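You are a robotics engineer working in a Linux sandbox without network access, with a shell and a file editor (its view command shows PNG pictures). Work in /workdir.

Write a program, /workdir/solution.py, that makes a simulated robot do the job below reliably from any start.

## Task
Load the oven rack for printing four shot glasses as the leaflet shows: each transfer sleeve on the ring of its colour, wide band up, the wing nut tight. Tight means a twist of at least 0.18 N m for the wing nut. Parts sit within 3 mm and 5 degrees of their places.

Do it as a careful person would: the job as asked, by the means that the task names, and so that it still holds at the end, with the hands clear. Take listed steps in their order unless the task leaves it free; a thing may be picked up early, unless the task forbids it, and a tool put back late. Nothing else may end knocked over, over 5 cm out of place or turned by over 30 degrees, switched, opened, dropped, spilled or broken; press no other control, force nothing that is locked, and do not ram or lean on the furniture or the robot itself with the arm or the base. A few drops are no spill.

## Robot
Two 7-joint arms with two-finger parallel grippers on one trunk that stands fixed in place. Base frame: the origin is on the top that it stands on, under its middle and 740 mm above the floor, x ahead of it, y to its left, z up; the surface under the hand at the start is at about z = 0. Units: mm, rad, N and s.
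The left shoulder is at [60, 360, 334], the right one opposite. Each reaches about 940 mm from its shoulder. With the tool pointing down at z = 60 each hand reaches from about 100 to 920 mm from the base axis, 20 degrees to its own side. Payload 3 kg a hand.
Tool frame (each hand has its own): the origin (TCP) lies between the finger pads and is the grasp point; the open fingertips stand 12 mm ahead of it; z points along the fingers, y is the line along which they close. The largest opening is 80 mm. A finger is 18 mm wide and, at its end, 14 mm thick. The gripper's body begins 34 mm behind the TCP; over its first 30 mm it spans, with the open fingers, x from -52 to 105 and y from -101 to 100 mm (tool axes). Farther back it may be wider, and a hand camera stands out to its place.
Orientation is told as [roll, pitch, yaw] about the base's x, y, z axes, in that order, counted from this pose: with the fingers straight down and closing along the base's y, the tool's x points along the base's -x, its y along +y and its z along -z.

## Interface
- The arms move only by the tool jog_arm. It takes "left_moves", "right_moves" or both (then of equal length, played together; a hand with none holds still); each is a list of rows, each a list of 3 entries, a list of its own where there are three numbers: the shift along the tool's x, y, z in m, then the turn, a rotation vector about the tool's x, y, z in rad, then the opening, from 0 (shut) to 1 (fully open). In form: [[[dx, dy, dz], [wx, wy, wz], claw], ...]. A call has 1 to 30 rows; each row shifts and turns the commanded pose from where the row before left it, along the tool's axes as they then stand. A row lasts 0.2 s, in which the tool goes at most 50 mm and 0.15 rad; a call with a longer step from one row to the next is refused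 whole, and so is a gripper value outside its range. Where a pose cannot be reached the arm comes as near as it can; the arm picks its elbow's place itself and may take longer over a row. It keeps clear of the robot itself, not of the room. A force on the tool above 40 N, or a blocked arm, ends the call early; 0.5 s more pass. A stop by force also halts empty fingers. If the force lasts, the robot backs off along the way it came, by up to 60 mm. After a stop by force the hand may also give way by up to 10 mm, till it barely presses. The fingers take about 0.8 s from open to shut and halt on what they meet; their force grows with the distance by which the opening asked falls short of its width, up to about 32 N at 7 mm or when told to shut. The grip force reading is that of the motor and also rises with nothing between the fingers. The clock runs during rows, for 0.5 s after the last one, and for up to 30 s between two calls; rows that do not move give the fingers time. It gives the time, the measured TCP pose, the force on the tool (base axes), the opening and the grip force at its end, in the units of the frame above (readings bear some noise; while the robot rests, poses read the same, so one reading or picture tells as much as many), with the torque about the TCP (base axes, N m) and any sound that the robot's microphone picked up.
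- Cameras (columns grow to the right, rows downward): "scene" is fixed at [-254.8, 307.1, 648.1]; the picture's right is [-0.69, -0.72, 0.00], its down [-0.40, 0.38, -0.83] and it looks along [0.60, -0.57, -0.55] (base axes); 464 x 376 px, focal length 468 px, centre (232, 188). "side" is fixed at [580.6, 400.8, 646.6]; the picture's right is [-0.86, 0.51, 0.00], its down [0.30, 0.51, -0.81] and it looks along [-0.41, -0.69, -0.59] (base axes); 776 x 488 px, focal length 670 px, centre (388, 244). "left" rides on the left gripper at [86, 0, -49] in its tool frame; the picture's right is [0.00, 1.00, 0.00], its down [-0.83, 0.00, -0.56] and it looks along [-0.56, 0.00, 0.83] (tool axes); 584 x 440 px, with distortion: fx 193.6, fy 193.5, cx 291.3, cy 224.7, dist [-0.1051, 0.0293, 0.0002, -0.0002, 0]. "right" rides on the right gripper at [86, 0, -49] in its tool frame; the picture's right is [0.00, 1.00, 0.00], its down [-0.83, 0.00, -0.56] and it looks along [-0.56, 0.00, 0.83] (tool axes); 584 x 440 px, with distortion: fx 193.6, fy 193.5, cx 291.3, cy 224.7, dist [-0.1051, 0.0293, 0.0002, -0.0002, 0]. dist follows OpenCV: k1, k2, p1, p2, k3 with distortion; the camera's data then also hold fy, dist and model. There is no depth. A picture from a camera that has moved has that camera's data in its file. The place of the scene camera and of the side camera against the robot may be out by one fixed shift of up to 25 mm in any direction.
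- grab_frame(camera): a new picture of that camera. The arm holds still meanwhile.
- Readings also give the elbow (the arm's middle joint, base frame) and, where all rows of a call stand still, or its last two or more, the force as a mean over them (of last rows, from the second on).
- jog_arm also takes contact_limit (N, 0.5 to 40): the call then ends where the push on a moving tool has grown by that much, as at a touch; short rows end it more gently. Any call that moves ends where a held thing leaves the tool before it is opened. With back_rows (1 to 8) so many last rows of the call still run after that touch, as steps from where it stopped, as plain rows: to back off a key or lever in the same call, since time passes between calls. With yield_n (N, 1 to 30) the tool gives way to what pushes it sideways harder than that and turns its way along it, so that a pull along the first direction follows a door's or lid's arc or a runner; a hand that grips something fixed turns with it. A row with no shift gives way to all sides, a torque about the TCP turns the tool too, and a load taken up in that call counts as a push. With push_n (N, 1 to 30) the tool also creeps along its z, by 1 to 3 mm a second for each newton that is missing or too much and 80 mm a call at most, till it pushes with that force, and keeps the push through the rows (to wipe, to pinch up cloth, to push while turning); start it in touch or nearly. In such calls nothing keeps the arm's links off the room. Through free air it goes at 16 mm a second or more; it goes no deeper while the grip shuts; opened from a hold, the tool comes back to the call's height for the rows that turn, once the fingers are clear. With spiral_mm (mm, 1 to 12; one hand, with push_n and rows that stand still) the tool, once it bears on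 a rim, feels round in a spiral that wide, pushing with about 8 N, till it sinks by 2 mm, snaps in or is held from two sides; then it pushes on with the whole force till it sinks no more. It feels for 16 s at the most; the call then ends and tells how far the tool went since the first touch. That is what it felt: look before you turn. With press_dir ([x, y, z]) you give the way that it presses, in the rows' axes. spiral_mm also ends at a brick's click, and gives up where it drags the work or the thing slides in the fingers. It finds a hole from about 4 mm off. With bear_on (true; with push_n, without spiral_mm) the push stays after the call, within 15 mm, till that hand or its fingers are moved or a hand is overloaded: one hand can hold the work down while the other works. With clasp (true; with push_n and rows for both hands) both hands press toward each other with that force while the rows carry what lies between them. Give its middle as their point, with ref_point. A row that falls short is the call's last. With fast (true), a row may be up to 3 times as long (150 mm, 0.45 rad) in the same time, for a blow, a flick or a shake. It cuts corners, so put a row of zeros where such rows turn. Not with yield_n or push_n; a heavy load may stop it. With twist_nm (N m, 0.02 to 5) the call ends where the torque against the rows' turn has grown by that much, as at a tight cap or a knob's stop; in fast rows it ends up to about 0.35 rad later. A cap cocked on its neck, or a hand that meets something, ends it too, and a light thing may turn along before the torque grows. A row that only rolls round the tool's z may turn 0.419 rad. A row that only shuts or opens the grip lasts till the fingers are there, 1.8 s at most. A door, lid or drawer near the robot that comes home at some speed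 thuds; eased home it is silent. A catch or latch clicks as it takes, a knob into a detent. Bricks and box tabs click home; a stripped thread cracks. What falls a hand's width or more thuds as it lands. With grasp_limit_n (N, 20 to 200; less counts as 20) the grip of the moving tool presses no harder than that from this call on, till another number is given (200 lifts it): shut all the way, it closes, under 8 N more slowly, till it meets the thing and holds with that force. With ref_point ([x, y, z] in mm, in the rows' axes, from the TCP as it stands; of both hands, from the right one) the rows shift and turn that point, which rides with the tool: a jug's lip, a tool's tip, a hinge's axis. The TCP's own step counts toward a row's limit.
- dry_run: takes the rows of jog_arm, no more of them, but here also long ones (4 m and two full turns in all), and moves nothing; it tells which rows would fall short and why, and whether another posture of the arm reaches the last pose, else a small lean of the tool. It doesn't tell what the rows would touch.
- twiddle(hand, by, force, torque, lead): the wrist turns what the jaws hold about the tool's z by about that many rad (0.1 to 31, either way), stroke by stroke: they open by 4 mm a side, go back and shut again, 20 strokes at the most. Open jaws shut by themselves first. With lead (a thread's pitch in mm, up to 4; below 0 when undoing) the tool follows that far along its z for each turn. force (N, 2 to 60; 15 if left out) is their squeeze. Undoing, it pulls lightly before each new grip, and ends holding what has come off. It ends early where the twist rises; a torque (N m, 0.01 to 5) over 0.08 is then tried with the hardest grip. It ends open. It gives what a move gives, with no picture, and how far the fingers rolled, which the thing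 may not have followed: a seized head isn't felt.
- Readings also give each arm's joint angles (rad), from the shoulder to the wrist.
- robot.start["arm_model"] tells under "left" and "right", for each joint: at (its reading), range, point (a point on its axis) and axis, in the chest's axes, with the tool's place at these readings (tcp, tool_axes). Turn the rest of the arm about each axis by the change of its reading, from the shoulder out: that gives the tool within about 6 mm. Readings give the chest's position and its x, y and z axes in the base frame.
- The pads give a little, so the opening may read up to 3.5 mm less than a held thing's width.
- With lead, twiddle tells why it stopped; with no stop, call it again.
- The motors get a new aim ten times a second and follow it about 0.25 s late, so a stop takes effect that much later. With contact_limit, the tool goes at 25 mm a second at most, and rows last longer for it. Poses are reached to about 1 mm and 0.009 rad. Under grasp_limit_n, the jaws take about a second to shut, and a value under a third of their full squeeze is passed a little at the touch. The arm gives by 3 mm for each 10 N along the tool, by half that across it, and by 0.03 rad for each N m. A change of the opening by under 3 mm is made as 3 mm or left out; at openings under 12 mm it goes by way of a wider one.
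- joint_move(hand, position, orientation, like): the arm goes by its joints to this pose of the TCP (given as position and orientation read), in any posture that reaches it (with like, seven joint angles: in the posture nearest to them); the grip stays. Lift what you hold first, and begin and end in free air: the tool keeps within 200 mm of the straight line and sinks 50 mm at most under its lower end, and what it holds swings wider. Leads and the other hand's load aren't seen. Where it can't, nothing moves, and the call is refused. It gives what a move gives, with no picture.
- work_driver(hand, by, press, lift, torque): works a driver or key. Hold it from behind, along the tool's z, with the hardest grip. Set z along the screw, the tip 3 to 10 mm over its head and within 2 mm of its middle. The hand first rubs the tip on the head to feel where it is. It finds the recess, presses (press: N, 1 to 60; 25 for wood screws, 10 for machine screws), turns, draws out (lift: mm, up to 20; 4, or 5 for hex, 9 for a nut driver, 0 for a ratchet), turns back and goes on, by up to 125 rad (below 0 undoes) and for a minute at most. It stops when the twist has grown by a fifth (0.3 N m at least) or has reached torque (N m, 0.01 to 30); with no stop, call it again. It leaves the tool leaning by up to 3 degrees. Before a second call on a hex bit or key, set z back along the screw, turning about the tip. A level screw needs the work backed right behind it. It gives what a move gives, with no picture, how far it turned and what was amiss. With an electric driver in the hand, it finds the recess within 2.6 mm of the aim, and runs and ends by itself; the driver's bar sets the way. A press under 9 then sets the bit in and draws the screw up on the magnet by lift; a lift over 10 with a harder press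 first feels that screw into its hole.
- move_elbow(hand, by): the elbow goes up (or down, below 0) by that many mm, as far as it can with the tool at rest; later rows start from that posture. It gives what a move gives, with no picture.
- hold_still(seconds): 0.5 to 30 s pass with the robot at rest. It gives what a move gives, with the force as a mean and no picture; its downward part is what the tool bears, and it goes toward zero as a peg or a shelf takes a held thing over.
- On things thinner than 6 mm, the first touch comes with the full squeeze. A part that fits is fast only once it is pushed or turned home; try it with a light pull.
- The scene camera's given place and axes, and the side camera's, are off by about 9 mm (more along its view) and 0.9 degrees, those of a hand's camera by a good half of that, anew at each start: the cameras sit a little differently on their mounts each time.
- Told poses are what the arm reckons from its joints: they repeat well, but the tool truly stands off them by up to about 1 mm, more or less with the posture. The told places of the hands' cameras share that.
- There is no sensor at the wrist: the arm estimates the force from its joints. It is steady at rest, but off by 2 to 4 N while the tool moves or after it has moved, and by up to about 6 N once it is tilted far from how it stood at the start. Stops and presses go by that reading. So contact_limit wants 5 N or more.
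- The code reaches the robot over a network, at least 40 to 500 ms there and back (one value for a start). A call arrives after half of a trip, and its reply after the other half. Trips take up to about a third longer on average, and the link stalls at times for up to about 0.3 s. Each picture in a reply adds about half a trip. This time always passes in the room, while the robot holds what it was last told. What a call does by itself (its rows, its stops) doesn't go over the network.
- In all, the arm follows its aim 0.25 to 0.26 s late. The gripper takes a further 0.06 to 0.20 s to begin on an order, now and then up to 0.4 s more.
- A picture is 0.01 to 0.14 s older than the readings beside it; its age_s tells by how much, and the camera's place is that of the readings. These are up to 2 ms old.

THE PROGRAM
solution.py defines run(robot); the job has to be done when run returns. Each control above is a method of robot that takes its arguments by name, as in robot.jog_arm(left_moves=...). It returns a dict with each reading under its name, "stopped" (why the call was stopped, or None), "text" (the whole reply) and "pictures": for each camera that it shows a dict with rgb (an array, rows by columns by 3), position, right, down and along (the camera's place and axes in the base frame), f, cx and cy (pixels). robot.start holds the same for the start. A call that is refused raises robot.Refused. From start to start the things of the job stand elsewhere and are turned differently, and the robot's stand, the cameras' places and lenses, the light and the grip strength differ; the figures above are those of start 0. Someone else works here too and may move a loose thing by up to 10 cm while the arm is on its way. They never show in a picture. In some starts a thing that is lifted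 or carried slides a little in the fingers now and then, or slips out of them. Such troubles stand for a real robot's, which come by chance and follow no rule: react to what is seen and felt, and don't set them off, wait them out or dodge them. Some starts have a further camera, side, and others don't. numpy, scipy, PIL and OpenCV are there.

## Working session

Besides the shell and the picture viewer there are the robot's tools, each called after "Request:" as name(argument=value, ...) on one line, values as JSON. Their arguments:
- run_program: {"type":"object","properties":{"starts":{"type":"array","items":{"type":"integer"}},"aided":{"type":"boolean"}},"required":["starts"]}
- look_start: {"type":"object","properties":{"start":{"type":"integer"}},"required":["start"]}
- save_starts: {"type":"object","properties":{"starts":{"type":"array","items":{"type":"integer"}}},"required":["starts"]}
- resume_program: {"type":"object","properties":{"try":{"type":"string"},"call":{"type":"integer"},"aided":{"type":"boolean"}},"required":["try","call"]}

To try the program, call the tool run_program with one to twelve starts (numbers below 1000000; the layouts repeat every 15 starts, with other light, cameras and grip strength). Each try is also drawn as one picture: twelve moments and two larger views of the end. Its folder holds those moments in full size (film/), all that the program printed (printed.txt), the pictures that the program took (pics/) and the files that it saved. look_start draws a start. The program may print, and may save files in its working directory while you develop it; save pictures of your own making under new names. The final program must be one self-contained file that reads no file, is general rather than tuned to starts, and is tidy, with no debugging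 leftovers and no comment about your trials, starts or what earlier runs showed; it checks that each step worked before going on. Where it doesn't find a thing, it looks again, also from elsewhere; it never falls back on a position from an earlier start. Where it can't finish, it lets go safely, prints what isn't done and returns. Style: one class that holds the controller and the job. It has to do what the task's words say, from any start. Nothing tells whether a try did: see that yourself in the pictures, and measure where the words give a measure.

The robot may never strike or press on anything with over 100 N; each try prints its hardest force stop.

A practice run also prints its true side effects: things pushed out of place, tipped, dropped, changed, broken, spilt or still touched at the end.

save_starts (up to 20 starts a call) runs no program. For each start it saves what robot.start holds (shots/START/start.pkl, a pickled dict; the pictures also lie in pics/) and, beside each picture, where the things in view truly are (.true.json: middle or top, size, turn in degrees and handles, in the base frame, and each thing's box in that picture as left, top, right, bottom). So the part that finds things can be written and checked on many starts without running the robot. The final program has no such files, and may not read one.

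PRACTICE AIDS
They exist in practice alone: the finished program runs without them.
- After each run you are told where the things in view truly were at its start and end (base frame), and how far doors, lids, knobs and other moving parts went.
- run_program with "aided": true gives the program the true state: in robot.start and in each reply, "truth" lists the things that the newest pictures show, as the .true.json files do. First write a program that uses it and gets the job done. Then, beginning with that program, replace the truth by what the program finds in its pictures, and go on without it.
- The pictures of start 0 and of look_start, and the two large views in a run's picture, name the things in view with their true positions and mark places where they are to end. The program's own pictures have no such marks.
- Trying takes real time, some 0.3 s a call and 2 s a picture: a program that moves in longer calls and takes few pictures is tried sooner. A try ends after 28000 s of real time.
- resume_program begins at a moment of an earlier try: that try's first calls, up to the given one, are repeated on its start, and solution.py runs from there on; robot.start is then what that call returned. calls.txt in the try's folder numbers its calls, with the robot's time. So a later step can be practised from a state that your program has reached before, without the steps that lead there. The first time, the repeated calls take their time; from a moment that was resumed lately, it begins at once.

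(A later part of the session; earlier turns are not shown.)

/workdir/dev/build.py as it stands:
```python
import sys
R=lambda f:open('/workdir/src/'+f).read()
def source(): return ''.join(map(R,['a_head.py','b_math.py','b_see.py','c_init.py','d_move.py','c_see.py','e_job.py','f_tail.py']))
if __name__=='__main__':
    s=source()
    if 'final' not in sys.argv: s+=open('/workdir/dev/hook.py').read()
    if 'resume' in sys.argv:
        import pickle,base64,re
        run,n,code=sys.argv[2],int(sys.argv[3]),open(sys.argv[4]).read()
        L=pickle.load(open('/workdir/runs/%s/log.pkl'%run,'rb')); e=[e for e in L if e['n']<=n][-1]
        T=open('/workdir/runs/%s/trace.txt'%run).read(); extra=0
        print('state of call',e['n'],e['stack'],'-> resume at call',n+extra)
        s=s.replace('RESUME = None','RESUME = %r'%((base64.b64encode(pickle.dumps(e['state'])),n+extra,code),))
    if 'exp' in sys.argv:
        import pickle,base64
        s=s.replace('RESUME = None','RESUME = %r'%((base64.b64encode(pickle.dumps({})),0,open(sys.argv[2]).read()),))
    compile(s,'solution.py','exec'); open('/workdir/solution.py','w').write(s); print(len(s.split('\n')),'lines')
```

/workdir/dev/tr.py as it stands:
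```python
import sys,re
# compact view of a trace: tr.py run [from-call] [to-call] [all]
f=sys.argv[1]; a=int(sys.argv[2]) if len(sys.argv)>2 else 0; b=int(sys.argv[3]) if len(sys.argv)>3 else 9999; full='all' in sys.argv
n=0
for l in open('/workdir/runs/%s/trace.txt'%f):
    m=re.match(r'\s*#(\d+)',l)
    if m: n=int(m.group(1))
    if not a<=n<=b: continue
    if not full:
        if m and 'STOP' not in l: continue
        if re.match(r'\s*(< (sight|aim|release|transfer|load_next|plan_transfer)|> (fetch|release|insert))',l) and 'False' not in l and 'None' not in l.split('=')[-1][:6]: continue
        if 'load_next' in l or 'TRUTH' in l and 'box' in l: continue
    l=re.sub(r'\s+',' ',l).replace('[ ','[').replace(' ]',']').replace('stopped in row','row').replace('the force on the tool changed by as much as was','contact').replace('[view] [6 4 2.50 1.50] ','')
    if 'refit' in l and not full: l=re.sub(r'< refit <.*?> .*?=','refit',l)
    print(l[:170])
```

```bash
cd /workdir && cat src/e_job.py
```

```text
    # ---- handling one part ----

    def carry_to(self, foot, yaw, **options):
        """Moves the hand straight so that its part is square to the table at a place; False if it does not get there."""
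        axes = turn(2, yaw) @ turn(1, self.held.lean) @ self.held.axes.T
        tcp = foot - axes @ self.held.foot
        return self.line(tcp, axes, **options) and length(self.pose()[0] - tcp) < 4

    def held_pose(self):
        tcp, axes = self.pose()
        return tcp + axes @ self.held.foot, axes @ self.held.axes

    def hangs(self):
        """Whether the fingers still have their part."""
        return abs(self.reading('width') - self.held.sort.width) < 3.5 and self.reading('finger_force') > 1.2

    def has_slid(self):
        return (PADS - self.held.foot) @ self.held.axes[:, 2] > self.held.sort.hold + 4

    def measure_held(self, view):
        """Finds how the part sits in the fingers; gives the quality of the fit."""
        held, (tcp, tool), view = self.held, self.pose(), copy(view)
        up, view.load = held.axes[:, 2], NO_BALLS
        frame = np.stack([np.cross((0, 1, 0), up), (0, 1, 0), up], 1)
        spread = (2, 1, 1, .5, 1.5, .001 if held.name in ROUND else 2)

        def in_hand(p):
            spin = Rotation.from_rotvec(frame @ p[3:] / 50).as_matrix()
            return PADS + spin @ (held.foot - PADS) + frame @ p[:3], spin @ held.axes

        def fit(guess):
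            def stage(p):
                foot, axes = in_hand(guess + p)
                return view, tcp + tool @ foot, tool @ axes

            fitted, quality = match([(held.name, NO_BALLS, stage)], spread, (6, 4, 2.5, 1.5, 1.5))
            return quality, guess + fitted

        quality, change = fit(np.zeros(6))
        if quality < .55:
            fits = [fit(np.array([0, 0, drop, 0, tilt, 0.])) for drop in range(5, -21, -5) for tilt in (-10, 0, 10)]
            merits = [found - .004 * abs(p[2]) - .02 * abs(p[4]) for found, p in fits]
            if max(merits) > quality + .04:
                quality, change = fit(fits[np.argmax(merits)][1])
        if quality > .33:
            held.foot, held.axes = in_hand(change)
        return quality, change

    def sight(self, part):
        """Looks whether a loose part is still about where it was, and takes over its place."""
        found = self.refit(part, [self.look()], (6, 4, 2.5, 1.5))
        if found.quality > .35:
            put(part, found.foot, found.axes)
        return found.quality > .35

    def fetch(self, part, hold):
        """Takes a part from the table; True once it hangs in the fingers at the hover."""
        sort, way, axes = hold.sort, hold.pick, attitude(hold.pick.yaw, hold.pick.pitch)
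        if not self.travel(way.q):
            return False
        self.grip(sort.opening)
        grasp, start = thing(part.name, PADS, part.yaw, part.lean), part.yaw
        grasp.axes, grasp.sort = axes.T @ grasp.axes, sort
        grasp.foot = PADS - sort.hold * grasp.axes[:, 2] - (0, hold.side * sort.aside, 0)

        def reach(height, **options):
            tool = part.axes @ grasp.axes.T
            tcp = part.foot + height * UP - tool @ grasp.foot
            return self.line(tcp, tool, **options) and length(self.pose()[0] - tcp) < 4

        there = self.sight(part) and reach(25) and self.sight(part) and reach(22) and reach(0, contact_limit=7)
        self.held = grasp
        if there:
            self.grip(sort.squeeze)
            there = self.hangs()
        if not there:
            self.grip(sort.opening)
        foot = self.held_pose()[0]
        self.carry_to(np.array([*foot[:2], max(foot[2], part.foot[2] + 25)]), part.yaw, step=8.)
        self.carry_to(way.hover, start)
        if there and self.hangs():
            self.parts = [other for other in self.parts if other is not part]
            self.measure_held(self.look())
            return True
        self.held = None
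        return False

    def aim(self, seat):
        """Measures the rack and the held part in one picture; gives the place for the part's foot, or None if the rack is gone."""
        view = self.look()
        self.measure_held(view)
        rack = self.refit(self.rack, [view], (6, 4, 2.5, 1.5), rise=1)
        rings = self.rack.foot + np.vstack(SHAPES['rack'].rims) @ self.rack.axes.T
        if rack.quality > .4:
            self.move_rack(rack)
        elif in_sight(view, rings, self.blockers()).mean() > .25:
            return None
        return self.goal(self.held.name, seat).foot

    def insert(self, seat, yaw):
        """Lowers the held part onto its peg or rod; True once it is down."""
        sort = SORTS[self.held.name]
        for attempt in range(4):
            for _ in range(4):
                foot = self.aim(seat)
                if foot is None or not self.hangs():
                    return False
                above = foot + (sort.entry + 7 - sort.seat) * UP
                now, axes = self.held_pose()
                if length((now - above) * (1, 1, .1)) < .5 and length(axes[:2, 2]) < .02:
                    break
                self.carry_to(above, yaw)
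            down = foot + (sort.release - sort.seat) * UP
            if self.carry_to(above - 11 * UP, yaw, step=2.5, contact_limit=6):
                self.carry_to(down - 1.5 * UP, yaw, contact_limit=6)
            elif attempt and not sort.soft:
                self.jog([(np.zeros(3), np.zeros(3))] * 3, push_n=8, spiral_mm=3, press_dir=(-UP @ self.pose()[1]).tolist())
                self.measure_held(self.look())
                self.carry_to(self.held_pose()[0], yaw)
            if self.held_pose()[0][2] < down[2] + 2.5:
                return True
            self.carry_to(above, yaw, step=8.)
        return False

    def stand(self, foot, yaw):
        """Lowers the held part onto the table; True once it is down."""
        self.measure_held(self.look())
        self.carry_to(foot + 25 * UP, yaw)
        self.carry_to(foot - UP, yaw, contact_limit=6)
        return self.held_pose()[0][2] < foot[2] + 5

    def deliver(self, part, goal, way, yaw):
        """Takes the held part to a place, lets go of it there and draws back; True if it is seen there."""
        sort = self.held.sort
        if not (self.travel(way.q) and self.hangs()):
            return False
        self.held.lean = goal.lean
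        down = self.insert(goal.seat, yaw) if goal.seat else self.stand(goal.foot, yaw)
        foot = self.held_pose()[0]
        if down:
            self.grip(sort.opening)
        self.carry_to(np.array([*foot[:2], max(foot[2], min(foot[2] + 25, way.hover[2]), bool(goal.seat) * (sort.entry + 8))]), yaw)
        self.carry_to(way.hover, yaw)
        if not down:
            return False
        self.held, part.seat, part.lean = None, goal.seat, goal.lean
        put(part, np.array([*foot[:2], goal.foot[2]]), turn(2, yaw) @ turn(1, goal.lean))
        self.parts.append(part)
        return self.refit(part, [self.look()]).quality > .3

    def transfer(self, part, goal, hold):
        """Takes a part to a place on the rack or on the table, else back; True if it is seen at the goal."""
        yaw = hold.place.yaw + part.yaw - hold.pick.yaw
        if part.name == 'cross':
            yaw = yaw - fold(yaw - goal.yaw, np.pi / 2)
        if self.fetch(part, hold) and self.has_slid() and self.deliver(part, copy(part), hold.pick, part.yaw):
            self.fetch(part, hold)
        way = hold.place if self.held else hold.pick
        if self.held and self.deliver(part, goal, way, yaw):
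            return True
        self.mishaps.append(way.q)
        if self.held and self.hangs():
            self.deliver(part, copy(part), hold.pick, part.yaw)
        if self.held and self.hangs():
            raise Unfinished(f'a {part.name} could not be put down')
        self.held = None
        self.grip(hold.sort.opening)
        return False

    def free_spots(self, part):
        """Places amid those where parts have stood, well apart and in easy reach, with the most room around them."""
        spots = table_points(0, 10).reshape(-1, 3)
        hull = cv2.convexHull(np.float32(self.ground))
        known = np.array([cv2.pointPolygonTest(hull, spot[:2], True) for spot in spots]) > -25
        spots = spots[known & (abs(length((spots - SHOULDER)[:, :2]) - 350) < 130) & (self.off_rack(spots) > 45)]
        room = self.room_gap(np.hstack([spots + 40 * UP, np.zeros((len(spots), 1))])[:, None], self.posts(part))
        chosen = []
        for spot in spots[np.argsort(-room)][:(room > SORTS[part.name].radius + 15).sum()]:
            if all(length(spot - other) > 40 for other in chosen):
                chosen.append(spot)
        return chosen[:12]

    def access(self, part, options, posts):
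        """How well the hand gets at a part, summed over some holds."""
        return sum(np.clip(max(way.ease for way in self.strokes(part, hold, posts)), 0, .5) for hold in options)

    def relay(self, part, goal, least):
        """A free spot from where a part can be taken in a better hold, and the hold to get it there; or None.

        A part on its side is stood up, or else laid down where it can be stood up from.
        """
        stands = [thing(part.name, spot, np.arctan2(*(spot - SHOULDER)[1::-1])) for spot in self.free_spots(part)]
        stops = [(stand, goal) for stand in stands]
        posts = self.posts(part)
        if not stands or self.access(part, holds(part), posts) <= least / 2:
            return None
        if part.lean:
            upright = max(stands, key=lambda stand: self.access(stand, holds(part)[:4], posts))
            beds = [lying(part.name, stand.foot, yaw) for stand in stands for yaw in YAWS[::4]]
            stops += [(bed, upright) for bed in beds if self.room_gap(balls_of(bed), posts) > 5]
        for stop, end in stops:
            first = self.plan_transfer(part, stop)
            if first and first.ease > least:
                second = self.plan_transfer(stop, end, part)
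                if second and second.ease > least:
                    return stop, first
        return None

    def plan_clearing(self, part):
        """A loose neighbour that keeps the hand from a part, a free spot for it, and the hold; or None."""
        others = sorted((other for other in self.parts if not other.seat and other is not part),
                        key=lambda other: length(other.foot - middle_of(part)))
        gains = np.diff([self.access(part, holds(part), self.posts(part, *others[:count])) for count in range(5)])
        for other in (other for other, gain in zip(others, gains) if gain > .15):
            for spot in self.free_spots(other):
                stop = thing(other.name, spot, other.yaw)
                hold = length(spot - middle_of(part)) > 160 and self.plan_transfer(other, stop)
                if hold:
                    return other, stop, hold
        return None

    def shift_rack(self, to):
        """Lifts the rack a little by its rod and stands it at a place close by; True if it is seen afterwards."""
        best = (.15,)
        posts = self.posts()
        posts = posts[length(posts[:, :2] - self.rack.foot[:2]) > 8]
        for pitch in np.radians([34, 26, 42, 50]):
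            axes = attitude(YAWS, pitch)
            pads = np.array([(*self.rack.foot[:2], 150), (*self.rack.foot[:2], ROD_HOLD), (*to, ROD_HOLD), (*to, 150)])
            ease, q = self.postures(pads - apply(axes, PADS)[:, None], axes, 30, posts)
            best = max(best, (ease.max(), axes[ease.argmax()], q[ease.argmax()]), key=lambda option: option[0])
        if len(best) == 1 or not self.travel(best[2]):
            return True
        self.grip(30)
        if not self.sight_rack():
            return False
        start, there, lead = self.rack.foot, np.array([*to, 0.]), ROD_HOLD * UP - best[1] @ PADS
        if self.line(start + lead + 30 * UP, best[1]) and self.line(start + lead, best[1], contact_limit=7):
            self.grip(0, grasp_limit_n=20)
            if self.grip(0, grasp_limit_n=200) > 4:
                self.line(start + lead + 7 * UP, step=3.)
                self.line(there + lead + 7 * UP, step=4.)
                self.line(there + lead - UP, step=2.)
            self.grip(30)
        foot = (self.pose()[0] - lead) * (1, 1, 0)
        self.line(foot + lead + 45 * UP, best[1])
        self.shifted = self.shifted + (foot - start)[:2]
        self.move_rack(thing('rack', foot, self.rack.yaw))
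        return self.sight_rack()

    def sight_rack(self):
        rack = self.refit(self.rack, [self.look()], (8, 6, 4, 2.5, 1.5))
        if rack.quality > .4:
            self.move_rack(rack)
        return rack.quality > .4

    # ---- the wing nut ----

    def plan_turning(self, nut):
        """The yaw and posture above the nut from which the hand, pointing down, can roll by half a turn."""
        points = np.tile(nut.foot + np.outer([75, 16, 8], UP), (len(YAWS), 1, 1))
        posts = self.posts(nut)
        ease, q = self.postures(points, attitude(YAWS, 0), 56, posts[length(posts[:, :2] - nut.foot[:2]) > 8], np.pi + .1)
        return SimpleNamespace(ease=ease.max(), q=q[ease.argmax()], yaw=YAWS[ease.argmax()])

    def nut_views(self, way):
        """Three pictures over half a turn of the hand above the nut."""
        if not self.travel(way.q):
            raise Unfinished('the hand has no way to the wing nut')
        views = [self.look()]
        for _ in range(2):
            self.roll(np.pi / 2)
            views.append(self.look())
        return views

    def spot_nut(self, views):
        """The nut's height and yaw on its rod, by its colour."""
        yaws, feet = np.arange(0, np.pi, .05), self.rack.foot + np.outer(np.arange(92, 122, .5), UP)
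        points = feet[:, None, None] + BRASS @ inverse(turn(2, yaws))
        score = np.mean([sample(likeness(chroma(view.rgb) - view.white, 'brass').astype(np.float32), project(view, points))
                         for view in views], (0, 3))
        height, yaw = np.unravel_index(cv2.GaussianBlur(score, (0, 0), 1.5).argmax(), score.shape)
        if score[height, yaw] < .6:
            raise Unfinished('the wing nut is not to be seen on its rod')
        return thing('nut', feet[height], yaws[yaw], seat='rod')

    def run_down(self, tcp, spare):
        """Turns the nut by half turns until it holds the twist. spare: the roll that is left for the first stroke."""
        stalls = 0
        for _ in range(30):
            if self.grip(0) < 10:
                break
            made = self.roll(spare, .13, twist_nm=.3)
            stalls = stalls + 1 if self.now['stopped'] and made < .25 else 0
            if self.now['stopped']:
                made += self.roll(min(spare - made, .1), .05)
            spare, loaded = spare - made, self.reading('wrist_torque')[2]
            self.grip(56)
            if loaded - self.reading('wrist_torque')[2] > TIGHT or stalls == 3:
                return True
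            if spare < .1:
                spare -= self.roll(-np.pi)
                self.line(tcp, attitude(self.reading('orientation')[2], 0))
        self.grip(56)
        return False

    def tighten(self):
        """Tightens the wing nut with the left hand, which has the room to roll above it."""
        if not self.travel(AWAY):
            raise Unfinished('the right arm cannot make room at the wing nut')
        self.hand = 'left'
        way = self.plan_turning(next(part for part in self.parts if part.name == 'nut'))
        if way.ease <= 0:
            raise Unfinished('the hand has no room to turn the wing nut')
        self.grip(56)
        views = self.nut_views(way)
        self.find_rack(views)
        nut = loose = self.spot_nut(views)
        for _ in range(3):
            spare = (nut.yaw - way.yaw) % np.pi
            self.roll(-spare)
            tcp, axes = self.on_rack(0, 0, NUT_SEAT + 15.5), attitude(way.yaw + spare - np.pi, 0)
            tight = self.line(tcp + 32 * UP, axes) and self.line(tcp, axes, contact_limit=7) and self.run_down(tcp, spare)
            self.line(self.pose()[0] + 65 * UP)
            nut = self.spot_nut(self.nut_views(way))
            if tight and nut.foot[2] < loose.foot[2] - 3:
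                return
        raise Unfinished('the wing nut is not tight')

    # ---- the job ----

    def seats(self, name):
        """The places of a sort on the rack, the nearest to the arm first."""
        if name in ('cross', 'nut'):
            return ['rod']
        return sorted(PEGS, key=lambda colour: length((self.on_rack(*PEGS[colour], 0) - SHOULDER)[:2]))

    def goal(self, name, seat):
        return thing(name, self.on_rack(*PEGS.get(seat, (0, 0)), SORTS[name].seat),
                     self.rack.yaw + np.pi / 4 * (name == 'cross'), seat=seat)

    def plan_next(self, name, seats):
        """The handiest transfer that brings a part of a sort nearer to one of the open seats; or None."""
        loose = sorted((part for part in self.parts if part.name == name and not part.seat),
                       key=lambda part: -length((part.foot - SHOULDER)[:2]))
        pairs = [(part, self.goal(name, seat)) for seat in seats for part in loose if part.colour in (False, seat)]
        if not pairs:
            return None
        options = []
        for part, goal in pairs if name == 'sleeve' else pairs[:len(loose)]:
            hold = None if part.lean and name == 'wrap' else self.plan_transfer(part, goal)
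            options.append((hold.ease if hold else -1, part, goal, hold))
            if options[-1][0] > .5:
                break
        ease, part, goal, hold = max(options, key=lambda option: option[0])
        goal, hold = ease < .25 and self.relay(part, goal, max(ease + .15, 0)) or (goal, hold)
        return (part, goal, hold) if hold else self.plan_clearing(part)

    def load_next(self, name, seats):
        """Makes the next transfer, at need with less than the usual margins; False if things are not as thought."""
        plan = self.plan_next(name, seats)
        while not plan and self.leeway < 4:
            self.leeway += 2
            plan = self.plan_next(name, seats)
        done = plan and self.transfer(*plan)
        self.leeway = 0.
        return done

    def load_all(self, name):
        """One step of the leaflet."""
        to = self.plan_rack_shift() if name != 'nut' else None
        if to is not None and not self.shift_rack(to):
            self.survey()
        setbacks = 0
        for _ in range(20):
            taken = [part.seat for part in self.parts if part.name == name]
            seats = [seat for seat in self.seats(name) if seat not in taken]
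            if not seats:
                return
            if not self.load_next(name, seats):
                setbacks += 1
                if setbacks > 6:
                    break
                self.survey(name)
        raise Unfinished(f'a {name} is not to be seen' if self.missing(name) else f'a {name} would not go on the rack')

    def withdraw(self):
        """Stands down whatever is still held and takes the hand out of the way."""
        if self.held and self.hangs():
            self.line(self.pose()[0] - self.held_pose()[0][2] * UP, contact_limit=6)
            self.grip(self.held.sort.opening)
        self.held, tcp = None, self.pose()[0]
        self.line(np.array([*tcp[:2], max(tcp[2], 180)]), contact_limit=15)
        self.travel(PARKED)

    def run(self):
        steps = [f'put on every {name}' for name in SORTS] + ['tighten the wing nut']
        try:
            for hand in SIDE:
                self.hand = hand
                self.line(np.array([*self.pose()[0][:2], max(self.pose()[0][2], 380)]))
            self.travel(PARKED)
            self.hand = 'right'
            self.survey()
            for name in SORTS:
                self.load_all(name)
                steps.pop(0)
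            self.tighten()
            print('The rack is loaded and the wing nut is tight.')
        except (Unfinished, self.robot.Refused) as reason:
            print(f'Stopped: {reason}. Not done: {", ".join(steps)}.')
        self.withdraw()
```

```bash
cd /workdir && for r in 017_start5 018_start10 018_start13 027_start19 029_start22 031_start12 031_start14 031_start2 031_start9; do echo == $r; grep "leant on" runs/$r/trace.txt | sed 's/  */ /g' | cut -c1-420 | head -3; done
```

```text
== 017_start5
 #38 joint r t46 [331.9, -408.2, 230.9] [0.008, 0.002, -3.068] F [-2.1, -0.5, -2.2] T [0.05, -0.13, 0.13] w 79.9 0.2 q [-2.5, 1.12, 2.21, 2.96, -0.88, 1.23, -2.72] dq 0.12 STOP stopped (right hand): the arm was blocked (forearm on something outside) {'the right forearm leant on something, up to 138 N': '', 'hardest press of base, trunk or arm so far': '138 N'}
 #39 joint r t48 [332.9, -404.2, 240.2] [0.005, 0.067, -2.981] F [-4.9, -0.4, -1.5] T [0.09, -0.53, -0.09] w 79.9 0.1 q [-2.52, 1.19, 2.23, 2.99, -0.9, 1.23, -2.8] dq 0.05 STOP stopped (right hand): the arm was blocked (forearm on something outside) {'the right forearm leant on something, up to 66 N': '', 'hardest press of base, trunk or arm so far': '138 N'}
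 #40 joint r t50 [334.6, -404.0, 243.3] [0.004, 0.085, -2.972] F [-4.1, 0.3, -2.2] T [-0.02, -0.45, -0.04] w 79.9 0.1 q [-2.53, 1.2, 2.23, 2.99, -0.9, 1.21, -2.82] dq 0.04 STOP stopped (right hand): the arm was blocked (forearm on something outside) {'the right forearm leant on something, up to 45 N': '', 'hardest press of base, trunk or arm so far': '138 N'}
== 018_start10
 #37 joint r t40 [334.7, -391.6, 230.1] [0.02, 0.003, 2.972] F [0.5, 1.8, 0.2] T [-0.15, 0.04, 0.04] w 79.9 0.2 q [-2.47, 1.08, 2.24, 2.96, -0.86, 1.2, -2.44] dq 0.16 STOP stopped (right hand): the arm was blocked (forearm on something outside) {'the right forearm leant on something, up to 104 N': '', 'hardest press of base, trunk or arm so far': '104 N'}
 #38 joint r t43 [339.3, -391.7, 236.4] [0.009, 0.052, 3.091] F [0.2, 1.3, 1.3] T [-0.1, -0.14, 0.06] w 79.9 0.0 q [-2.48, 1.11, 2.25, 2.98, -0.88, 1.18, -2.56] dq 0.04 STOP stopped (right hand): the arm was blocked (forearm on something outside) {'the right forearm leant on something, up to 106 N': '', 'hardest press of base, trunk or arm so far': '105 N'}
 #39 joint r t46 [341.7, -391.3, 239.8] [0.004, 0.079, 3.126] F [1.6, -1.4, 3.1] T [0.31, 0.18, 0.07] w 79.9 0.1 q [-2.49, 1.13, 2.25, 2.98, -0.89, 1.16, -2.59] dq 0.02 STOP stopped (right hand): the arm was blocked (forearm on something outside) {'the right forearm leant on something, up to 103 N': '', 'hardest press of base, trunk or arm so far': '105 N'}
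== 018_start13
 #34 joint r t42 [388.6, -418.4, 270.3] [0.021, 0.138, 2.91] F [1.6, -0.5, 0.0] T [0.17, -0.12, 0.02] w 80.0 0.0 q [-2.43, 1.02, 2.25, 2.84, -0.9, 1.13, -2.4] dq 0.19 STOP stopped (right hand): the arm was blocked {'the right forearm leant on something, up to 65 N': '', 'hardest press of base, trunk or arm so far': '65 N'}
 #35 joint r t45 [364.6, -396.8, 248.6] [0.01, 0.103, 3.081] F [-0.2, -0.2, -0.6] T [0.09, -0.34, -0.22] w 80.0 0.1 q [-2.45, 1.06, 2.24, 2.92, -0.89, 1.12, -2.55] dq 0.05 STOP stopped (right hand): the arm was blocked (forearm on something outside) {'the right forearm leant on something, up to 48 N': '', 'hardest press of base, trunk or arm so far': '65 N'}
 #36 joint r t47 [357.6, -391.7, 243.4] [0.002, 0.089, 3.128] F [2.1, -1.5, 1.7] T [0.12, -0.11, -0.15] w 80.0 0.1 q [-2.45, 1.07, 2.24, 2.94, -0.89, 1.13, -2.59] dq 0.01 STOP stopped (right hand): the arm was blocked (forearm on something outside) {'the right forearm leant on something, up to 54 N': '', 'hardest press of base, trunk or arm so far': '65 N'}
== 027_start19
 #258 joint r t359 [465.3, -554.6, 202.3] [-1, 33, -137] F [-1.2, 1.6, 0.0] Tz -0.14 w 40.9 5.2 q [-1.9, -0.3, 1.3, 2.5, 1.2, 1.0, 0.9] STOP stopped (right hand): the arm was blocked (hand on something outside); the commanded pose is now the measured one {'the right wrist leant on something, up to 73 N': ''}
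 #259 joint r t360 [438.0, -552.9, 153.4] [8, 24, -162] F [1.4, 1.2, 0.9] Tz -0.01 w 40.9 5.8 q [-1.8, -0.4, 1.5, 2.7, 1.6, 0.5, 1.1] {'the right wrist leant on something, up to 15 N': ''}
== 029_start22
 #101 joint r t188 [560.4, -306.8, 196.3] [-3, 35, 9] F [1.1, 0.0, -1.6] Tz 0.1 w 25.9 0.0 q [0.9, 0.5, -0.8, 1.9, 0.2, 1.5, -0.3] STOP stopped (right hand): the arm was blocked (hand on something outside); the commanded pose is now the measured one {'the right wrist leant on something, up to 124 N': '', 'hardest press of base, trunk or arm so far': '124 N'}
== 031_start12
 #230 joint r t394 [627.7, -247.9, 336.8] [12, 19, 2] F [-2.2, -2.0, 1.1] Tz -0.14 w 53.4 0.0 q [-0.9, 0.8, 1.4, 1.6, -0.5, 1.6, 0.6] STOP stopped (right hand): the force on the tool passed its limit at 40 N (the readings are from after the stop); the commanded pose is now the measured on {'the right wrist leant on something, up to 92 N': '', 'hardest press of base, trunk or arm so far': '48 N'}
 #231 joint r t396 [481.3, -410.4, 208.6] [3, 28, 0] F [0.5, 3.5, -0.5] Tz 0.15 w 53.4 0.1 q [-1.3, 0.3, 1.3, 2.2, -0.3, 1.3, 0.1] {'the right wrist leant on something, up to 21 N': '', 'hardest press of base, trunk or arm so far': '48 N'}
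== 031_start14
 #350 jog_a r t629 [349.9, -582.4, 135.6] [0, 7, 129] F [-0.4, 0.3, 0.3] Tz -0.03 w 40.6 6.6 {'contact_limit': 8} STOP stopped in row 6 (right hand): the arm was blocked (forearm on something outside); the commanded pose is now the measured one {'the right forearm leant on something, up to 151 N': '', 'hardest press of base, trunk or arm so far': '109 N'}
 #351 jog_a r t631 [349.6, -581.9, 135.7] [0, 7, 129] F [-0.2, 0.1, 0.7] Tz -0.07 w 63.5 0.0 {'the right forearm leant on something, up to 9 N': '', 'hardest press of base, trunk or arm so far': '109 N'}
 #352 jog_a r t632 [349.3, -580.2, 137.4] [0, 7, 128] F [0.3, 0.8, 1.1] Tz -0.13 w 63.5 0.1 STOP stopped in row 2 (right hand): the arm was blocked; the commanded pose is now the measured one {'the right forearm leant on something, up to 25 N': '', 'hardest press of base, trunk or arm so far': '109 N'}
== 031_start2
 #571 jog_a r t1079 [304.6, -103.2, 128.9] [0, 1, 120] F [1.2, -0.5, 1.4] Tz -0.02 w 6.1 37.8 {'contact_limit': 8} STOP stopped in row 7 (right hand): the arm was blocked (forearm on something outside); the commanded pose is now the measured one {'the right forearm leant on something, up to 49 N': '', 'hardest press of base, trunk or arm so far': '37 N'}
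 #573 jog_a r t1081 [303.4, -102.5, 145.9] [0, 1, 121] F [-0.4, -0.6, 0.6] Tz -0.02 w 26.2 0.0 STOP stopped in row 3 (right hand): the arm was blocked (forearm on something outside); the commanded pose is now the measured one {'the right forearm leant on something, up to 46 N': '', 'hardest press of base, trunk or arm so far': '37 N'}
 #574 joint r t1083 [341.2, -218.2, 100.3] [15, 18, 98] F [0.5, -2.1, 0.6] Tz -0.12 w 26.2 0.1 q [-1.0, 0.4, 1.5, 2.7, -0.8, 1.0, -0.5] STOP stopped (right hand): the force on the tool passed its limit at 42 N (the readings are from after the stop); the commanded pose is now the measured on {'the right forearm leant on something, up to 24 N': '', 'hardest press of base, trunk or arm so far': '37 N'}
== 031_start9
 #369 jog_a r t594 [212.5, -540.5, 24.4] [0, -22, 13] F [-1.4, -0.1, 1.2] Tz 0.14 w 55.7 0.0 {'contact_limit': 7} {'the right forearm leant on something, up to 5 N': ''}
 #370 jog_a r t595 [212.5, -540.7, 24.6] [0, -22, 13] F [-1.7, 0.5, 0.7] Tz 0.14 w 40.8 2.5 {'the right forearm leant on something, up to 7 N': ''}
```

```bash
cd /workdir && python dev/tr.py 031_start14 340 353 all | cut -c1-220; cat tmp/exp_tip.py
```

```text
 #340 jog_a r t618 [340.3, -580.2, 175.1] [0, 34, 127] F [0.8, 1.1, 1.4] Tz -0.05 w 57.2 0.1 
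 #341 pic [114] 
 < refit <sleeve:orange [366.18 -613.62 0.] y-0 q0.69> = <sleeve:orange [365. -613.18 0.] y-0 q0.62> 
 < sight <sleeve:orange [365. -613.18 0.] y-0 q0.69> = True 
 #342 jog_a r t620 [363.6, -610.2, 94.9] [0, 34, 128] F [-0.2, 0.4, 1.6] Tz 0.04 w 57.2 0.1 
 #343 pic [115] 
 < refit <sleeve:orange [365. -613.18 0.] y-0 q0.69> = <sleeve:orange [364.9 -612.5 -0.] y-0 q0.62> 
 < sight <sleeve:orange [364.9 -612.5 -0.] y-0 q0.69> = True 
 #344 jog_a r t621 [362.5, -611.1, 92.6] [1, 34, 128] F [0.3, 1.0, 1.0] Tz 0.11 w 57.2 0.1 
 #345 jog_a r t622 [363.7, -610.1, 69.4] [0, 34, 127] F [0.8, 1.2, 1.5] Tz 0.17 w 57.2 0.0 {'contact_limit': 7} 
 #346 jog_a r t623 [363.7, -610.2, 69.4] [0, 34, 127] F [0.9, 1.2, 1.5] Tz 0.15 w 40.6 5.8 
 #347 jog_a r t625 [363.3, -610.2, 95.2] [0, 34, 127] F [0.5, 0.3, 0.3] Tz -0.13 w 40.6 5.7 
 #348 jog_a r t626 [339.9, -580.1, 175.1] [0, 34, 128] F [-0.1, 1.1, 1.4] Tz -0.05 w 40.6 5.9 
 #349 pic [116] 
 TRUTH sunrise transfer sleeve [343.0, -583.0, 143.0] yaw -85.0 tilt 0 [106.0, 180.0] 
 < measure_held view = [0.65 [0.53 -0.28 0.27 -0.42 0.23 0.]] 
< fetch = True (8s) 
 #350 jog_a r t629 [349.9, -582.4, 135.6] [0, 7, 129] F [-0.4, 0.3, 0.3] Tz -0.03 w 40.6 6.6 {'contact_limit': 8} STOP row 6 (right hand): the arm was blocked (forearm on
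 #351 jog_a r t631 [349.6, -581.9, 135.7] [0, 7, 129] F [-0.2, 0.1, 0.7] Tz -0.07 w 63.5 0.0 {'the right forearm leant on something, up to 9 N': '', 'hardest press of bas
 #352 jog_a r t632 [349.3, -580.2, 137.4] [0, 7, 128] F [0.3, 0.8, 1.1] Tz -0.13 w 63.5 0.1 STOP row 2 (right hand): the arm was blocked; the commanded pose is now the me
> survey 
 #353 joint r t633 [477.3, -548.0, 147.8] [4, 30, -179] F [1.4, 0.9, 0.5] Tz -0.16 w 63.5 0.0 q [-1.2, 0.2, 0.9, 2.5, 2.1, -0.1, 0.6] {'hardest press of base, trunk or ar
for hand in SIDE:
    x.hand = hand
    x.line(np.array([*x.pose()[0][:2], max(x.pose()[0][2], 380)]))
x.travel(PARKED); x.hand = 'right'; x.survey()
try:
  for name, tilt in (('glass', 38), ('sleeve', 42), ('wrap', 55)):
    part = min((p for p in x.parts if p.name == name), key=lambda p: length(p.foot[:2] - (350, -400)))
    stop = thing(name, part.foot, 0.)
    hold = x.plan_transfer(part, stop)
    if hold and x.fetch(part, hold):
        axes = attitude(hold.pick.yaw, hold.pitch - np.radians(tilt))
        x.line(part.foot + (hold.sort.hold + 45) * UP + 25 * heading(hold.pick.yaw), axes, contact_limit=8)
        x.grip(hold.sort.opening + 8); x.held = None
        x.line(x.pose()[0] + 90 * UP)
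    x.survey()
    say('STEP', name, [_brief(p) for p in x.parts if p.lean], x.missing(name))
    x.load_all(name)
except Unfinished as e: say('UNFINISHED', e)
```

```bash
cd /workdir && cat src/c_see.py
```

```text
    # ---- seeing ----

    def look(self):
        """A picture from the hand's camera, with all that is needed to measure in it."""
        picture = self.robot.grab_frame(camera=self.hand)['pictures'][self.hand]
        rgb = cv2.GaussianBlur(picture['rgb'].astype(np.float32), (0, 0), .6)
        shade = np.log(rgb + 20)
        tcp, axes = self.pose()
        finger = FINGER + [0, self.reading('width') / 2, 0, 1.5]
        robot = [placed(np.vstack([finger, finger * [1, -1, 1, 1]]), axes, tcp), self.other_arm()]
        robot += arm_balls(self.hand, self.reading('joint angles'))[:3]
        told = Rotation.from_matrix(np.stack([picture[key] for key in ('right', 'down', 'along')], 1)).as_matrix()
        view = SimpleNamespace(
            rgb=rgb, told=(picture['position'], told), focal=(picture['f'], picture['fy']), dist=picture['dist'],
            centre=(picture['cx'] - .5, picture['cy'] - .5), robot=np.vstack(robot), load=placed(self.load(), axes, tcp),
            floor=np.median(length(shade[2:] - shade[:-2])), grey=np.median(rgb[::4, ::4]),
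            white=np.median(chroma(rgb[::4, ::4]), (0, 1)))
        return remount(view, self.mount[self.hand])

    def views_from(self, stations, origin=(0, 0, 0)):
        """Pictures from those stations (x, y, z, yaw, pitch in degrees) that the hand can get to."""
        views = []
        for x, y, z, yaw, pitch in stations:
            axes = attitude(np.radians(yaw + np.array([0, -12, 12])), np.radians(pitch))
            points = (np.add(origin, (x, y, z)) - axes @ EYE)[:, None]
            ease, q = self.postures(points, axes, self.opening[self.hand], self.posts())
            if ease.max() > .3 and self.travel(q[(ease - [0, .2, .2]).argmax()]):
                views.append(self.look())
        return views

    def blockers(self, *left_out):
        """The balls of all known parts that may hide something."""
        return np.vstack([NO_BALLS] + [balls_of(part) for part in self.parts
                                       if not any(part is other for other in left_out)])

    def refit(self, item, views, reaches=(4, 2.5, 1.5), rise=.001, tilt=.001):
        """A copy of a thing, moved to where the pictures show it, with the quality of the fit."""
        def stage(view):
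            return lambda p: (view, item.foot + p[:3], Rotation.from_rotvec(p[3:] / 50).as_matrix() @ item.axes)

        blockers, found = self.blockers(item), copy(item)
        views = sorted((view for view in views if in_sight(view, item.foot[None] + 10 * UP)[0]),
                       key=lambda view: length(view.eye - item.foot))[:8] or views[:1]
        spread = (8, 8, rise, tilt, tilt, 8 if item.lean or item.name not in ROUND else .001)
        fitted, found.quality = match([(item.name, blockers, stage(view)) for view in views], spread, reaches)
        put(found, *stage(None)(fitted)[1:])
        return found

    def spot_rack(self, views):
        """Where the four coloured rings most likely lie."""
        layers = [from_above(view, PLATE) for view in views]
        tint = blend([(chroma(rgb) - view.white, weight) for view, (rgb, weight) in zip(views, layers)])
        rings = {}
        for colour in PEGS:
            like = likeness(tint, colour).astype(np.float32)
            rings[colour] = cv2.filter2D(like, -1, disc(24, 36)) - cv2.filter2D(like, -1, disc(39, 47))
        best = (-1, None)
        for yaw in np.radians(np.arange(0, 360, 2)):
            scores = np.array([np.roll(rings[colour], -np.rint(turn(2, yaw)[:2, :2] @ peg / CELL).astype(int), (0, 1))
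                               for colour, peg in PEGS.items()])
            score = scores.mean(0) + scores.min(0)
            if score.max() > best[0]:
                best = score.max(), thing('rack', next(peaks(score, 1, 0))[0], fold(yaw))
        return best[1]

    def calibrate(self, rack, views):
        """Fits the rack, with its load, and the camera's seat on the hand together; False if they are not borne out."""
        def stage(view, item, mount):
            return lambda p: (remount(view, mount + p[3:]),
                              rack.foot + (*p[:2], 0) + turn(2, p[2] / 100) @ (item.foot - rack.foot),
                              turn(2, p[2] / 100) @ item.axes)

        before, fits = self.rack, []
        self.move_rack(rack)
        items = [rack] + [part for part in self.parts if part.seat and part.name in ('wrap', 'cross')]
        for tilt in [np.zeros(3), *circle(3.5, 0, count=8)]:
            mount = self.mount[self.hand] + (0, 0, 0, *tilt)
            sights = [(item.name, self.blockers(item), stage(view, item, mount)) for view in views for item in items]
            fits.append((*match(sights, [30] * 3 + [10] * 3 + [2] * 3, (8, 6, 4, 3, 2, 1.5, 1.5)), mount))
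            if fits[-1][1] > .55:
                break
        fitted, quality, mount = max(fits, key=lambda fit: fit[1])
        if quality < .4:
            self.move_rack(before)
            return False
        self.mount[self.hand] = mount + fitted[3:]
        self.move_rack(thing('rack', rack.foot + (*fitted[:2], 0), rack.yaw + fitted[2] / 100))
        views[:] = [remount(view, self.mount[self.hand]) for view in views]
        return True

    def find_rack(self, views):
        return len(views) > 2 and (self.rack and self.calibrate(self.rack, views) or self.calibrate(self.spot_rack(views), views))

    def move_rack(self, rack):
        """Takes over a new place of the rack, for all that sits on it too."""
        for part in self.parts:
            if part.seat:
                change = rack.axes @ self.rack.axes.T
                put(part, rack.foot + change @ (part.foot - self.rack.foot), change @ part.axes)
        self.rack = rack

    def spot_parts(self, views, name, count):
        """Up to so many parts of a sort that stand on the table: by rim and colour, then by their whole outline."""
        z = {'cross': 2., 'nut': 12.}.get(name, SORTS[name].height)
        inside = blend([(np.dstack([chroma(rgb) - view.white, rgb.mean(2) / view.grey]), weight)
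                        for view in views for rgb, weight in [from_above(view, z)]])
        inside = cv2.filter2D(inside.astype(np.float32), -1, disc(0, .8 * SORTS[name].radius))
        tint, grey = inside[..., :2], inside[..., 2]
        colours = np.array([likeness(tint, colour) for colour in PEGS])
        suits = {'glass': (grey > .6) & (length(tint) < .25), 'sleeve': colours.max(0) > .3,
                 'nut': likeness(tint, 'brass') > .3}.get(name, (grey < .75) & (length(tint) < .3))
        yaws, field = [0.] if name in ROUND else np.arange(0, 2 * np.pi / SORTS[name].fold, .08), edges_from_above(views, z)
        scores = np.array([outline_score(field, thing(name, (0, 0, 0), yaw)) for yaw in yaws])
        score, turned, colour = scores.max(0) * (suits & (self.off_rack(table_points(0)) > 5)), scores.argmax(0), colours.argmax(0)
        found = [self.refit(thing(name, foot, yaws[turned[cell]], colour=name == 'sleeve' and list(PEGS)[colour[cell]]), views)
                 for foot, cell in peaks(score, count + 3, 25) if score[cell] > .2]
        kept = []
        for part in sorted(found, key=lambda part: -part.quality):
            if part.quality > .44 and all(length(part.foot - other.foot) > 25 and (not part.colour or part.colour != other.colour)
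                                          for other in kept):
                kept.append(part)
        return kept[:count]

    def spot_fallen(self, views, name):
        """A round part that lies on its side, if there is one; takes more pictures of its ends."""
        sort, places = SORTS[name], table_points(0)
        yaws, field = np.arange(0, np.pi, .07), edges_from_above(views, sort.radius)
        scores = np.array([outline_score(field, lying(name, (0, 0), yaw)) for yaw in yaws])
        taken = np.vstack([self.blockers(), self.clutter[self.clutter[:, 3] > 2 * sort.radius + 12]])[:, :2]
        free = (cKDTree(taken).query(places[..., :2])[0] > sort.radius + 4) & (places[..., 1] > self.wall + sort.radius - 8)
        near = cKDTree(self.ground).query(places[..., :2])[0] < 130
        score, turned = scores.max(0) * (free & near & (self.off_rack(places) > 5)), scores.argmax(0)
        colour = name == 'sleeve' and min(set(PEGS) - {part.colour for part in self.parts})
        found = [self.refit(lying(name, middle + along * heading(yaw), yaw, colour), views, (6, 4, 2.5, 1.5, 1.5))
                 for middle, cell in peaks(score, 16, 12) for yaw in [yaws[turned[cell]]] for along in (-12, 0, 12)]
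        part = max(found, key=lambda part: part.quality)
        if part.quality < .42:
            return []
        views += self.views_from([(*out * heading(part.yaw)[:2], z, 0, 34) for out, z in END_STATIONS], middle_of(part))
        part = self.refit(part, views)
        return [max(part, end_for_end(part), key=lambda way: self.topness(way, views))] if part.quality > .5 else []

    def topness(self, part, views):
        """How much a lying part's top looks like one: a sleeve has its wide band there, a glass no shadowed mouth."""
        band = part.name == 'sleeve'
        rows = ((-20, 64), (-20, 68)) if band else ((-8, 80), (10, 80))
        points = part.foot + np.array([[(x, y, z) for y in (-5, 0, 5)] for x, z in rows]) @ part.axes.T
        marks = []
        for view in views:
            ray = view.eye - points[0, 1]
            if ray @ (UP if band else part.axes[:, 2]) > .3 * length(ray) and in_sight(view, points, self.blockers()).all():
                rgb = sample(view.rgb, project(view, points))
                marks.append(length(chroma(rgb) - view.white).mean() - .5 if band else np.log(rgb[0].mean() / rgb[1].mean()))
        return np.median(marks or 0)

    def off_rack(self, points):
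        return (abs((points - self.rack.foot) @ self.rack.axes)[..., :2] - PLATE_HALF).max(-1)

    def find_wall(self, views):
        """The first long line on the table beyond the rack and the parts, else a line just beyond them."""
        outermost = min(item.foot[1] for item in self.parts + [self.rack])
        field, places = edges_from_above(views, 0), table_points(0)
        lines = cv2.blur(-field[abs(places[:, 0, 0] - 300) < 220, :, 0].mean(0)[None], (3, 1))[0]
        lines[places[0, :, 1] > outermost - 25] = 0
        return places[0, lines.argmax(), 1] + 3 if lines.max() > .4 else outermost - 45

    def map_clutter(self, views):
        """Upright posts that cover all else that stands on the table."""
        clouds = [stereo(view, sorted(views, key=lambda other: length(other.eye - view.eye)
                                      + 200 * length(other.axes[:, 2] - view.axes[:, 2]))[1:5]) for view in views]
        sure = [cloud[cKDTree(np.vstack(clouds[:k] + clouds[k + 1:])).query(cloud, 4)[0][:, -1] < 7]
                for k, cloud in enumerate(clouds)]
        points = np.vstack(sure)
        points = points[(points[:, 2] > 12) & (self.off_rack(points) > 14) & (points[:, 1] > self.wall + 25)
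                        & (length(points[:, :2] - SHOULDER[:2]) > 130) & (length(points[:, :2] + SHOULDER[:2] * (-1, 1)) > 130)]
        known = self.blockers()
        points = points[(length(points[:, None, :2] - known[:, :2]) - known[:, 3]).min(1, initial=99) > 13]
        points = points[cKDTree(points).query(points, 12)[0][:, -1] < 15]
        points, posts = points[np.argsort(-points[:, 2])], []
        while len(points):
            x, y, z = points[0]
            radius = 6 + z / 16
            posts.append((x, y, radius, z + 3))
            points = points[length(points[:, :2] - (x, y)) > 1.4 * radius]
        return np.reshape(posts, (-1, 4))

    def survey(self, doubted=None):
        """Finds the rack, the loose parts and all that is in the way, from as many sides as it takes."""
        self.parts = [part for part in self.parts if part.seat]
        self.clutter, views = np.vstack([self.clutter, UNSEEN]), self.views_from(HIGH_STATIONS)
        if not self.find_rack(views):
            views += self.views_from(SPARE_STATIONS)
            if not self.find_rack(views):
                raise Unfinished('the rack is not to be seen')
        high = len(views)
        views += self.views_from(RACK_STATIONS, self.rack.foot)
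        self.calibrate(self.rack, views)
        self.parts = [part for part in self.parts if part.name != doubted or self.refit(part, views, rise=3).quality > .35]
        for spare in (SPARE_STATIONS, ()):
            self.parts = [part for part in self.parts if part.seat]
            for name in ('sleeve', 'wrap', 'cross', 'nut', 'glass'):
                self.parts += self.spot_parts(views, name, self.missing(name)) if self.missing(name) else []
            if not any(map(self.missing, SORTS)):
                break
            views += self.views_from(spare)
        for part in self.parts:
            if not part.seat:
                found = self.refit(part, views, (2, 1.5))
                propped = self.refit(part, views, (8, 6, 4, 2.5, 1.5), rise=8, tilt=8)
                if propped.quality > found.quality + .12 and propped.foot[2] > 2:
                    found = propped
                put(part, found.foot, found.axes)
                self.ground = np.vstack([self.ground, part.foot[:2]])
        self.wall = self.find_wall(views)
        self.clutter = self.map_clutter(views[:high])
        for name in filter(self.missing, ROUND):
            self.parts += self.spot_fallen(views, name)
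            self.clutter = self.map_clutter(views[:high])

    def missing(self, name):
        return len(self.seats(name)) - sum(part.name == name for part in self.parts)
```

```bash
cd /workdir && python dev/tr.py 029_start22 92 108 all | cut -c1-220; cat dev/st.py
```

```text
 #92 joint r t150 [464.0, -339.9, 211.0] [0, 34, 0] F [0.1, 0.3, 0.3] Tz 0.19 w 25.9 0.1 q [1.1, 0.2, -1.1, 2.2, 0.2, 1.4, -0.1] 
 #93 pic [32] 
 #94 joint r t151 [442.6, -208.2, 210.9] [0, 34, -12] F [1.9, -0.4, -1.5] Tz 0.09 w 25.9 0.1 q [1.3, 0.2, -1.0, 2.3, 0.4, 1.4, 0.2] 
 #95 pic [33] 
 #96 joint r t153 [260.2, -138.9, 211.6] [0, 34, 45] F [1.5, 0.4, -2.6] Tz 0.14 w 25.9 0.1 q [1.4, -0.2, -0.5, 2.6, -0.1, 1.3, 0.1] 
 #97 pic [34] 
 < views_from [[230 -480 300 0 34] [390 -480 300 0 34] [420 -340 300 0 34] [400 -200 300 0 34] [230 -170 300 45 34]] = [view view view view view] (8s) 
 < spot_parts [16] sleeve 4 = [<sleeve:blue [266.09 -537.02 0.] y-0 q0.67> <sleeve:green [371.88 -494.44 0.] y-0 q0.66> <sleeve:pink [181.56 -502.31 0.] y-0 q0.61>] 
 < spot_parts [16] wrap 4 = [<wrap [118.81 -63.65 0.] y-0 q0.83> <wrap [105.37 -204.27 -0.] y0 q0.82> <wrap [250.5 -89.95 0.] y-0 q0.75> <wrap [302.22 -65.44 0.] y-0 q0.7
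 < spot_parts [16] cross 1 = [<cross [461.86 -129.96 0.] y50 q0.88>] 
 < spot_parts [16] nut 1 = [<nut [424.85 -261.1 0.] y131 q0.74>] (4s) 
 < spot_parts [16] glass 4 = [<glass [441.51 -340.99 0.] y0 q0.73> <glass [291.07 -426.16 0.] y-0 q0.72> <glass [211.67 -423.32 0.] y0 q0.67>] 
 < views_from [] = [] 
 < find_wall [16] = -590.50 
 < map_clutter [8] = arr(431, 4) (18s) 
< survey = None (59s) 
LYING {'name': 'sunrise transfer sleeve', 'centre': [455.0, -403.0, 21.0], 'size': [42.0, 42.0, 74.0], 'yaw': 137.0, 'tilt': 90, 'foot_top_z': [-4.0, 45.0]} 
 #98 joint r t182 [409.4, -488.1, 181.3] [0, 34, 12] F [1.5, 0.2, 0.1] Tz 0.07 w 25.9 0.0 q [0.9, 0.1, -1.1, 2.4, -0.2, 1.2, -0.4] 
 #99 pic [35] 
 #100 joint r t185 [484.7, -374.7, 246.2] [-25, 33, -9] F [-0.8, -0.2, -0.5] Tz 0.13 w 25.9 0.0 q [1.1, 0.2, -1.0, 2.1, -0.2, 1.5, 0.1] 
 #101 joint r t188 [560.4, -306.8, 196.3] [-3, 35, 9] F [1.1, 0.0, -1.6] Tz 0.1 w 25.9 0.0 q [0.9, 0.5, -0.8, 1.9, 0.2, 1.5, -0.3] STOP stopped (right hand): the arm was 
< views_from [[-88.66 -95.08 270 0 34] [88.66 95.08 270 0 34]] [455.00 -403.00 0] = [view] (8s) 
LYING {'name': 'white shot glass', 'centre': [486.0, -317.0, 19.0], 'size': [38.0, 38.0, 80.0], 'yaw': -127.0, 'tilt': 90, 'foot_top_z': [-8.0, 46.0]} 
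 #102 joint r t190 [425.6, -238.2, 181.4] [0, 34, 0] F [0.7, -0.2, -2.6] Tz 0.14 w 25.9 0.0 q [0.9, 0.1, -0.6, 2.3, 0.2, 1.3, 0.1] {'hardest press of base, trunk or arm s
 #103 pic [36] 
 TRUTH leaflet [640.0, -231.0, 139.0] yaw -89.0 tilt 0 [0.0, 277.0] 
< views_from [[103.82 -78.24 270 0 34] [-103.82 78.24 270 0 34]] [486.00 -317.00 0] = [view] 
END real 158 s, robot 190 s, 103 calls, 37 pics 
import sys,pickle,time; sys.path.insert(0,'/workdir/dev')
import build; exec(build.source())
np.set_printoptions(precision=2,suppress=True,linewidth=220)
def log(run): return pickle.load(open('/workdir/runs/%s/log.pkl'%run,'rb'))
def at(run,k=None,L=None):
    x=RackLoader.__new__(RackLoader); L=L or log(run)
    e=L[-1 if k is None else k]; vars(x).update(pickle.load(open('/workdir/runs/%s/state.pkl'%run,'rb')) if k is None else e['state']); x.now=e['now']
    return x
def view_of(x,e):
    x.now=e['now']; x.robot=SimpleNamespace(grab_frame=lambda camera:{'pictures':{camera:e['picture']}}); return x.look()
def drawmap(x,out,s=1.1):
    im=np.full((int(800*s),int(860*s),3),255,np.uint8); P=lambda p:(int((80-p[1])*s),int((760-p[0])*s))
    for p in sorted(x.posts(),key=lambda p:p[3]):
        c=cv2.applyColorMap(np.uint8([[min(p[3],255)]]),cv2.COLORMAP_JET)[0,0]; cv2.circle(im,P(p),int(p[2]*s),tuple(map(int,c)),-1)
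    for v in range(0,800,100): cv2.putText(im,str(v),P((v,75)),0,.4,(0,0,0)); cv2.putText(im,str(-v),P((-20,-v)),0,.4,(0,0,0))
    cv2.line(im,P((0,x.wall)),P((760,x.wall)),(0,0,0)); 
    for p in x.parts: cv2.putText(im,p.name,P(p.foot),0,.4,(0,0,0))
    cv2.imwrite(out,im)
_at=at
def at(run,k=None,L=None):
    x=_at(run,k,L)
    for p in x.parts+[x.rack]:
        if p is not None and not hasattr(p,'lean'): p.lean=0.
    return x
```

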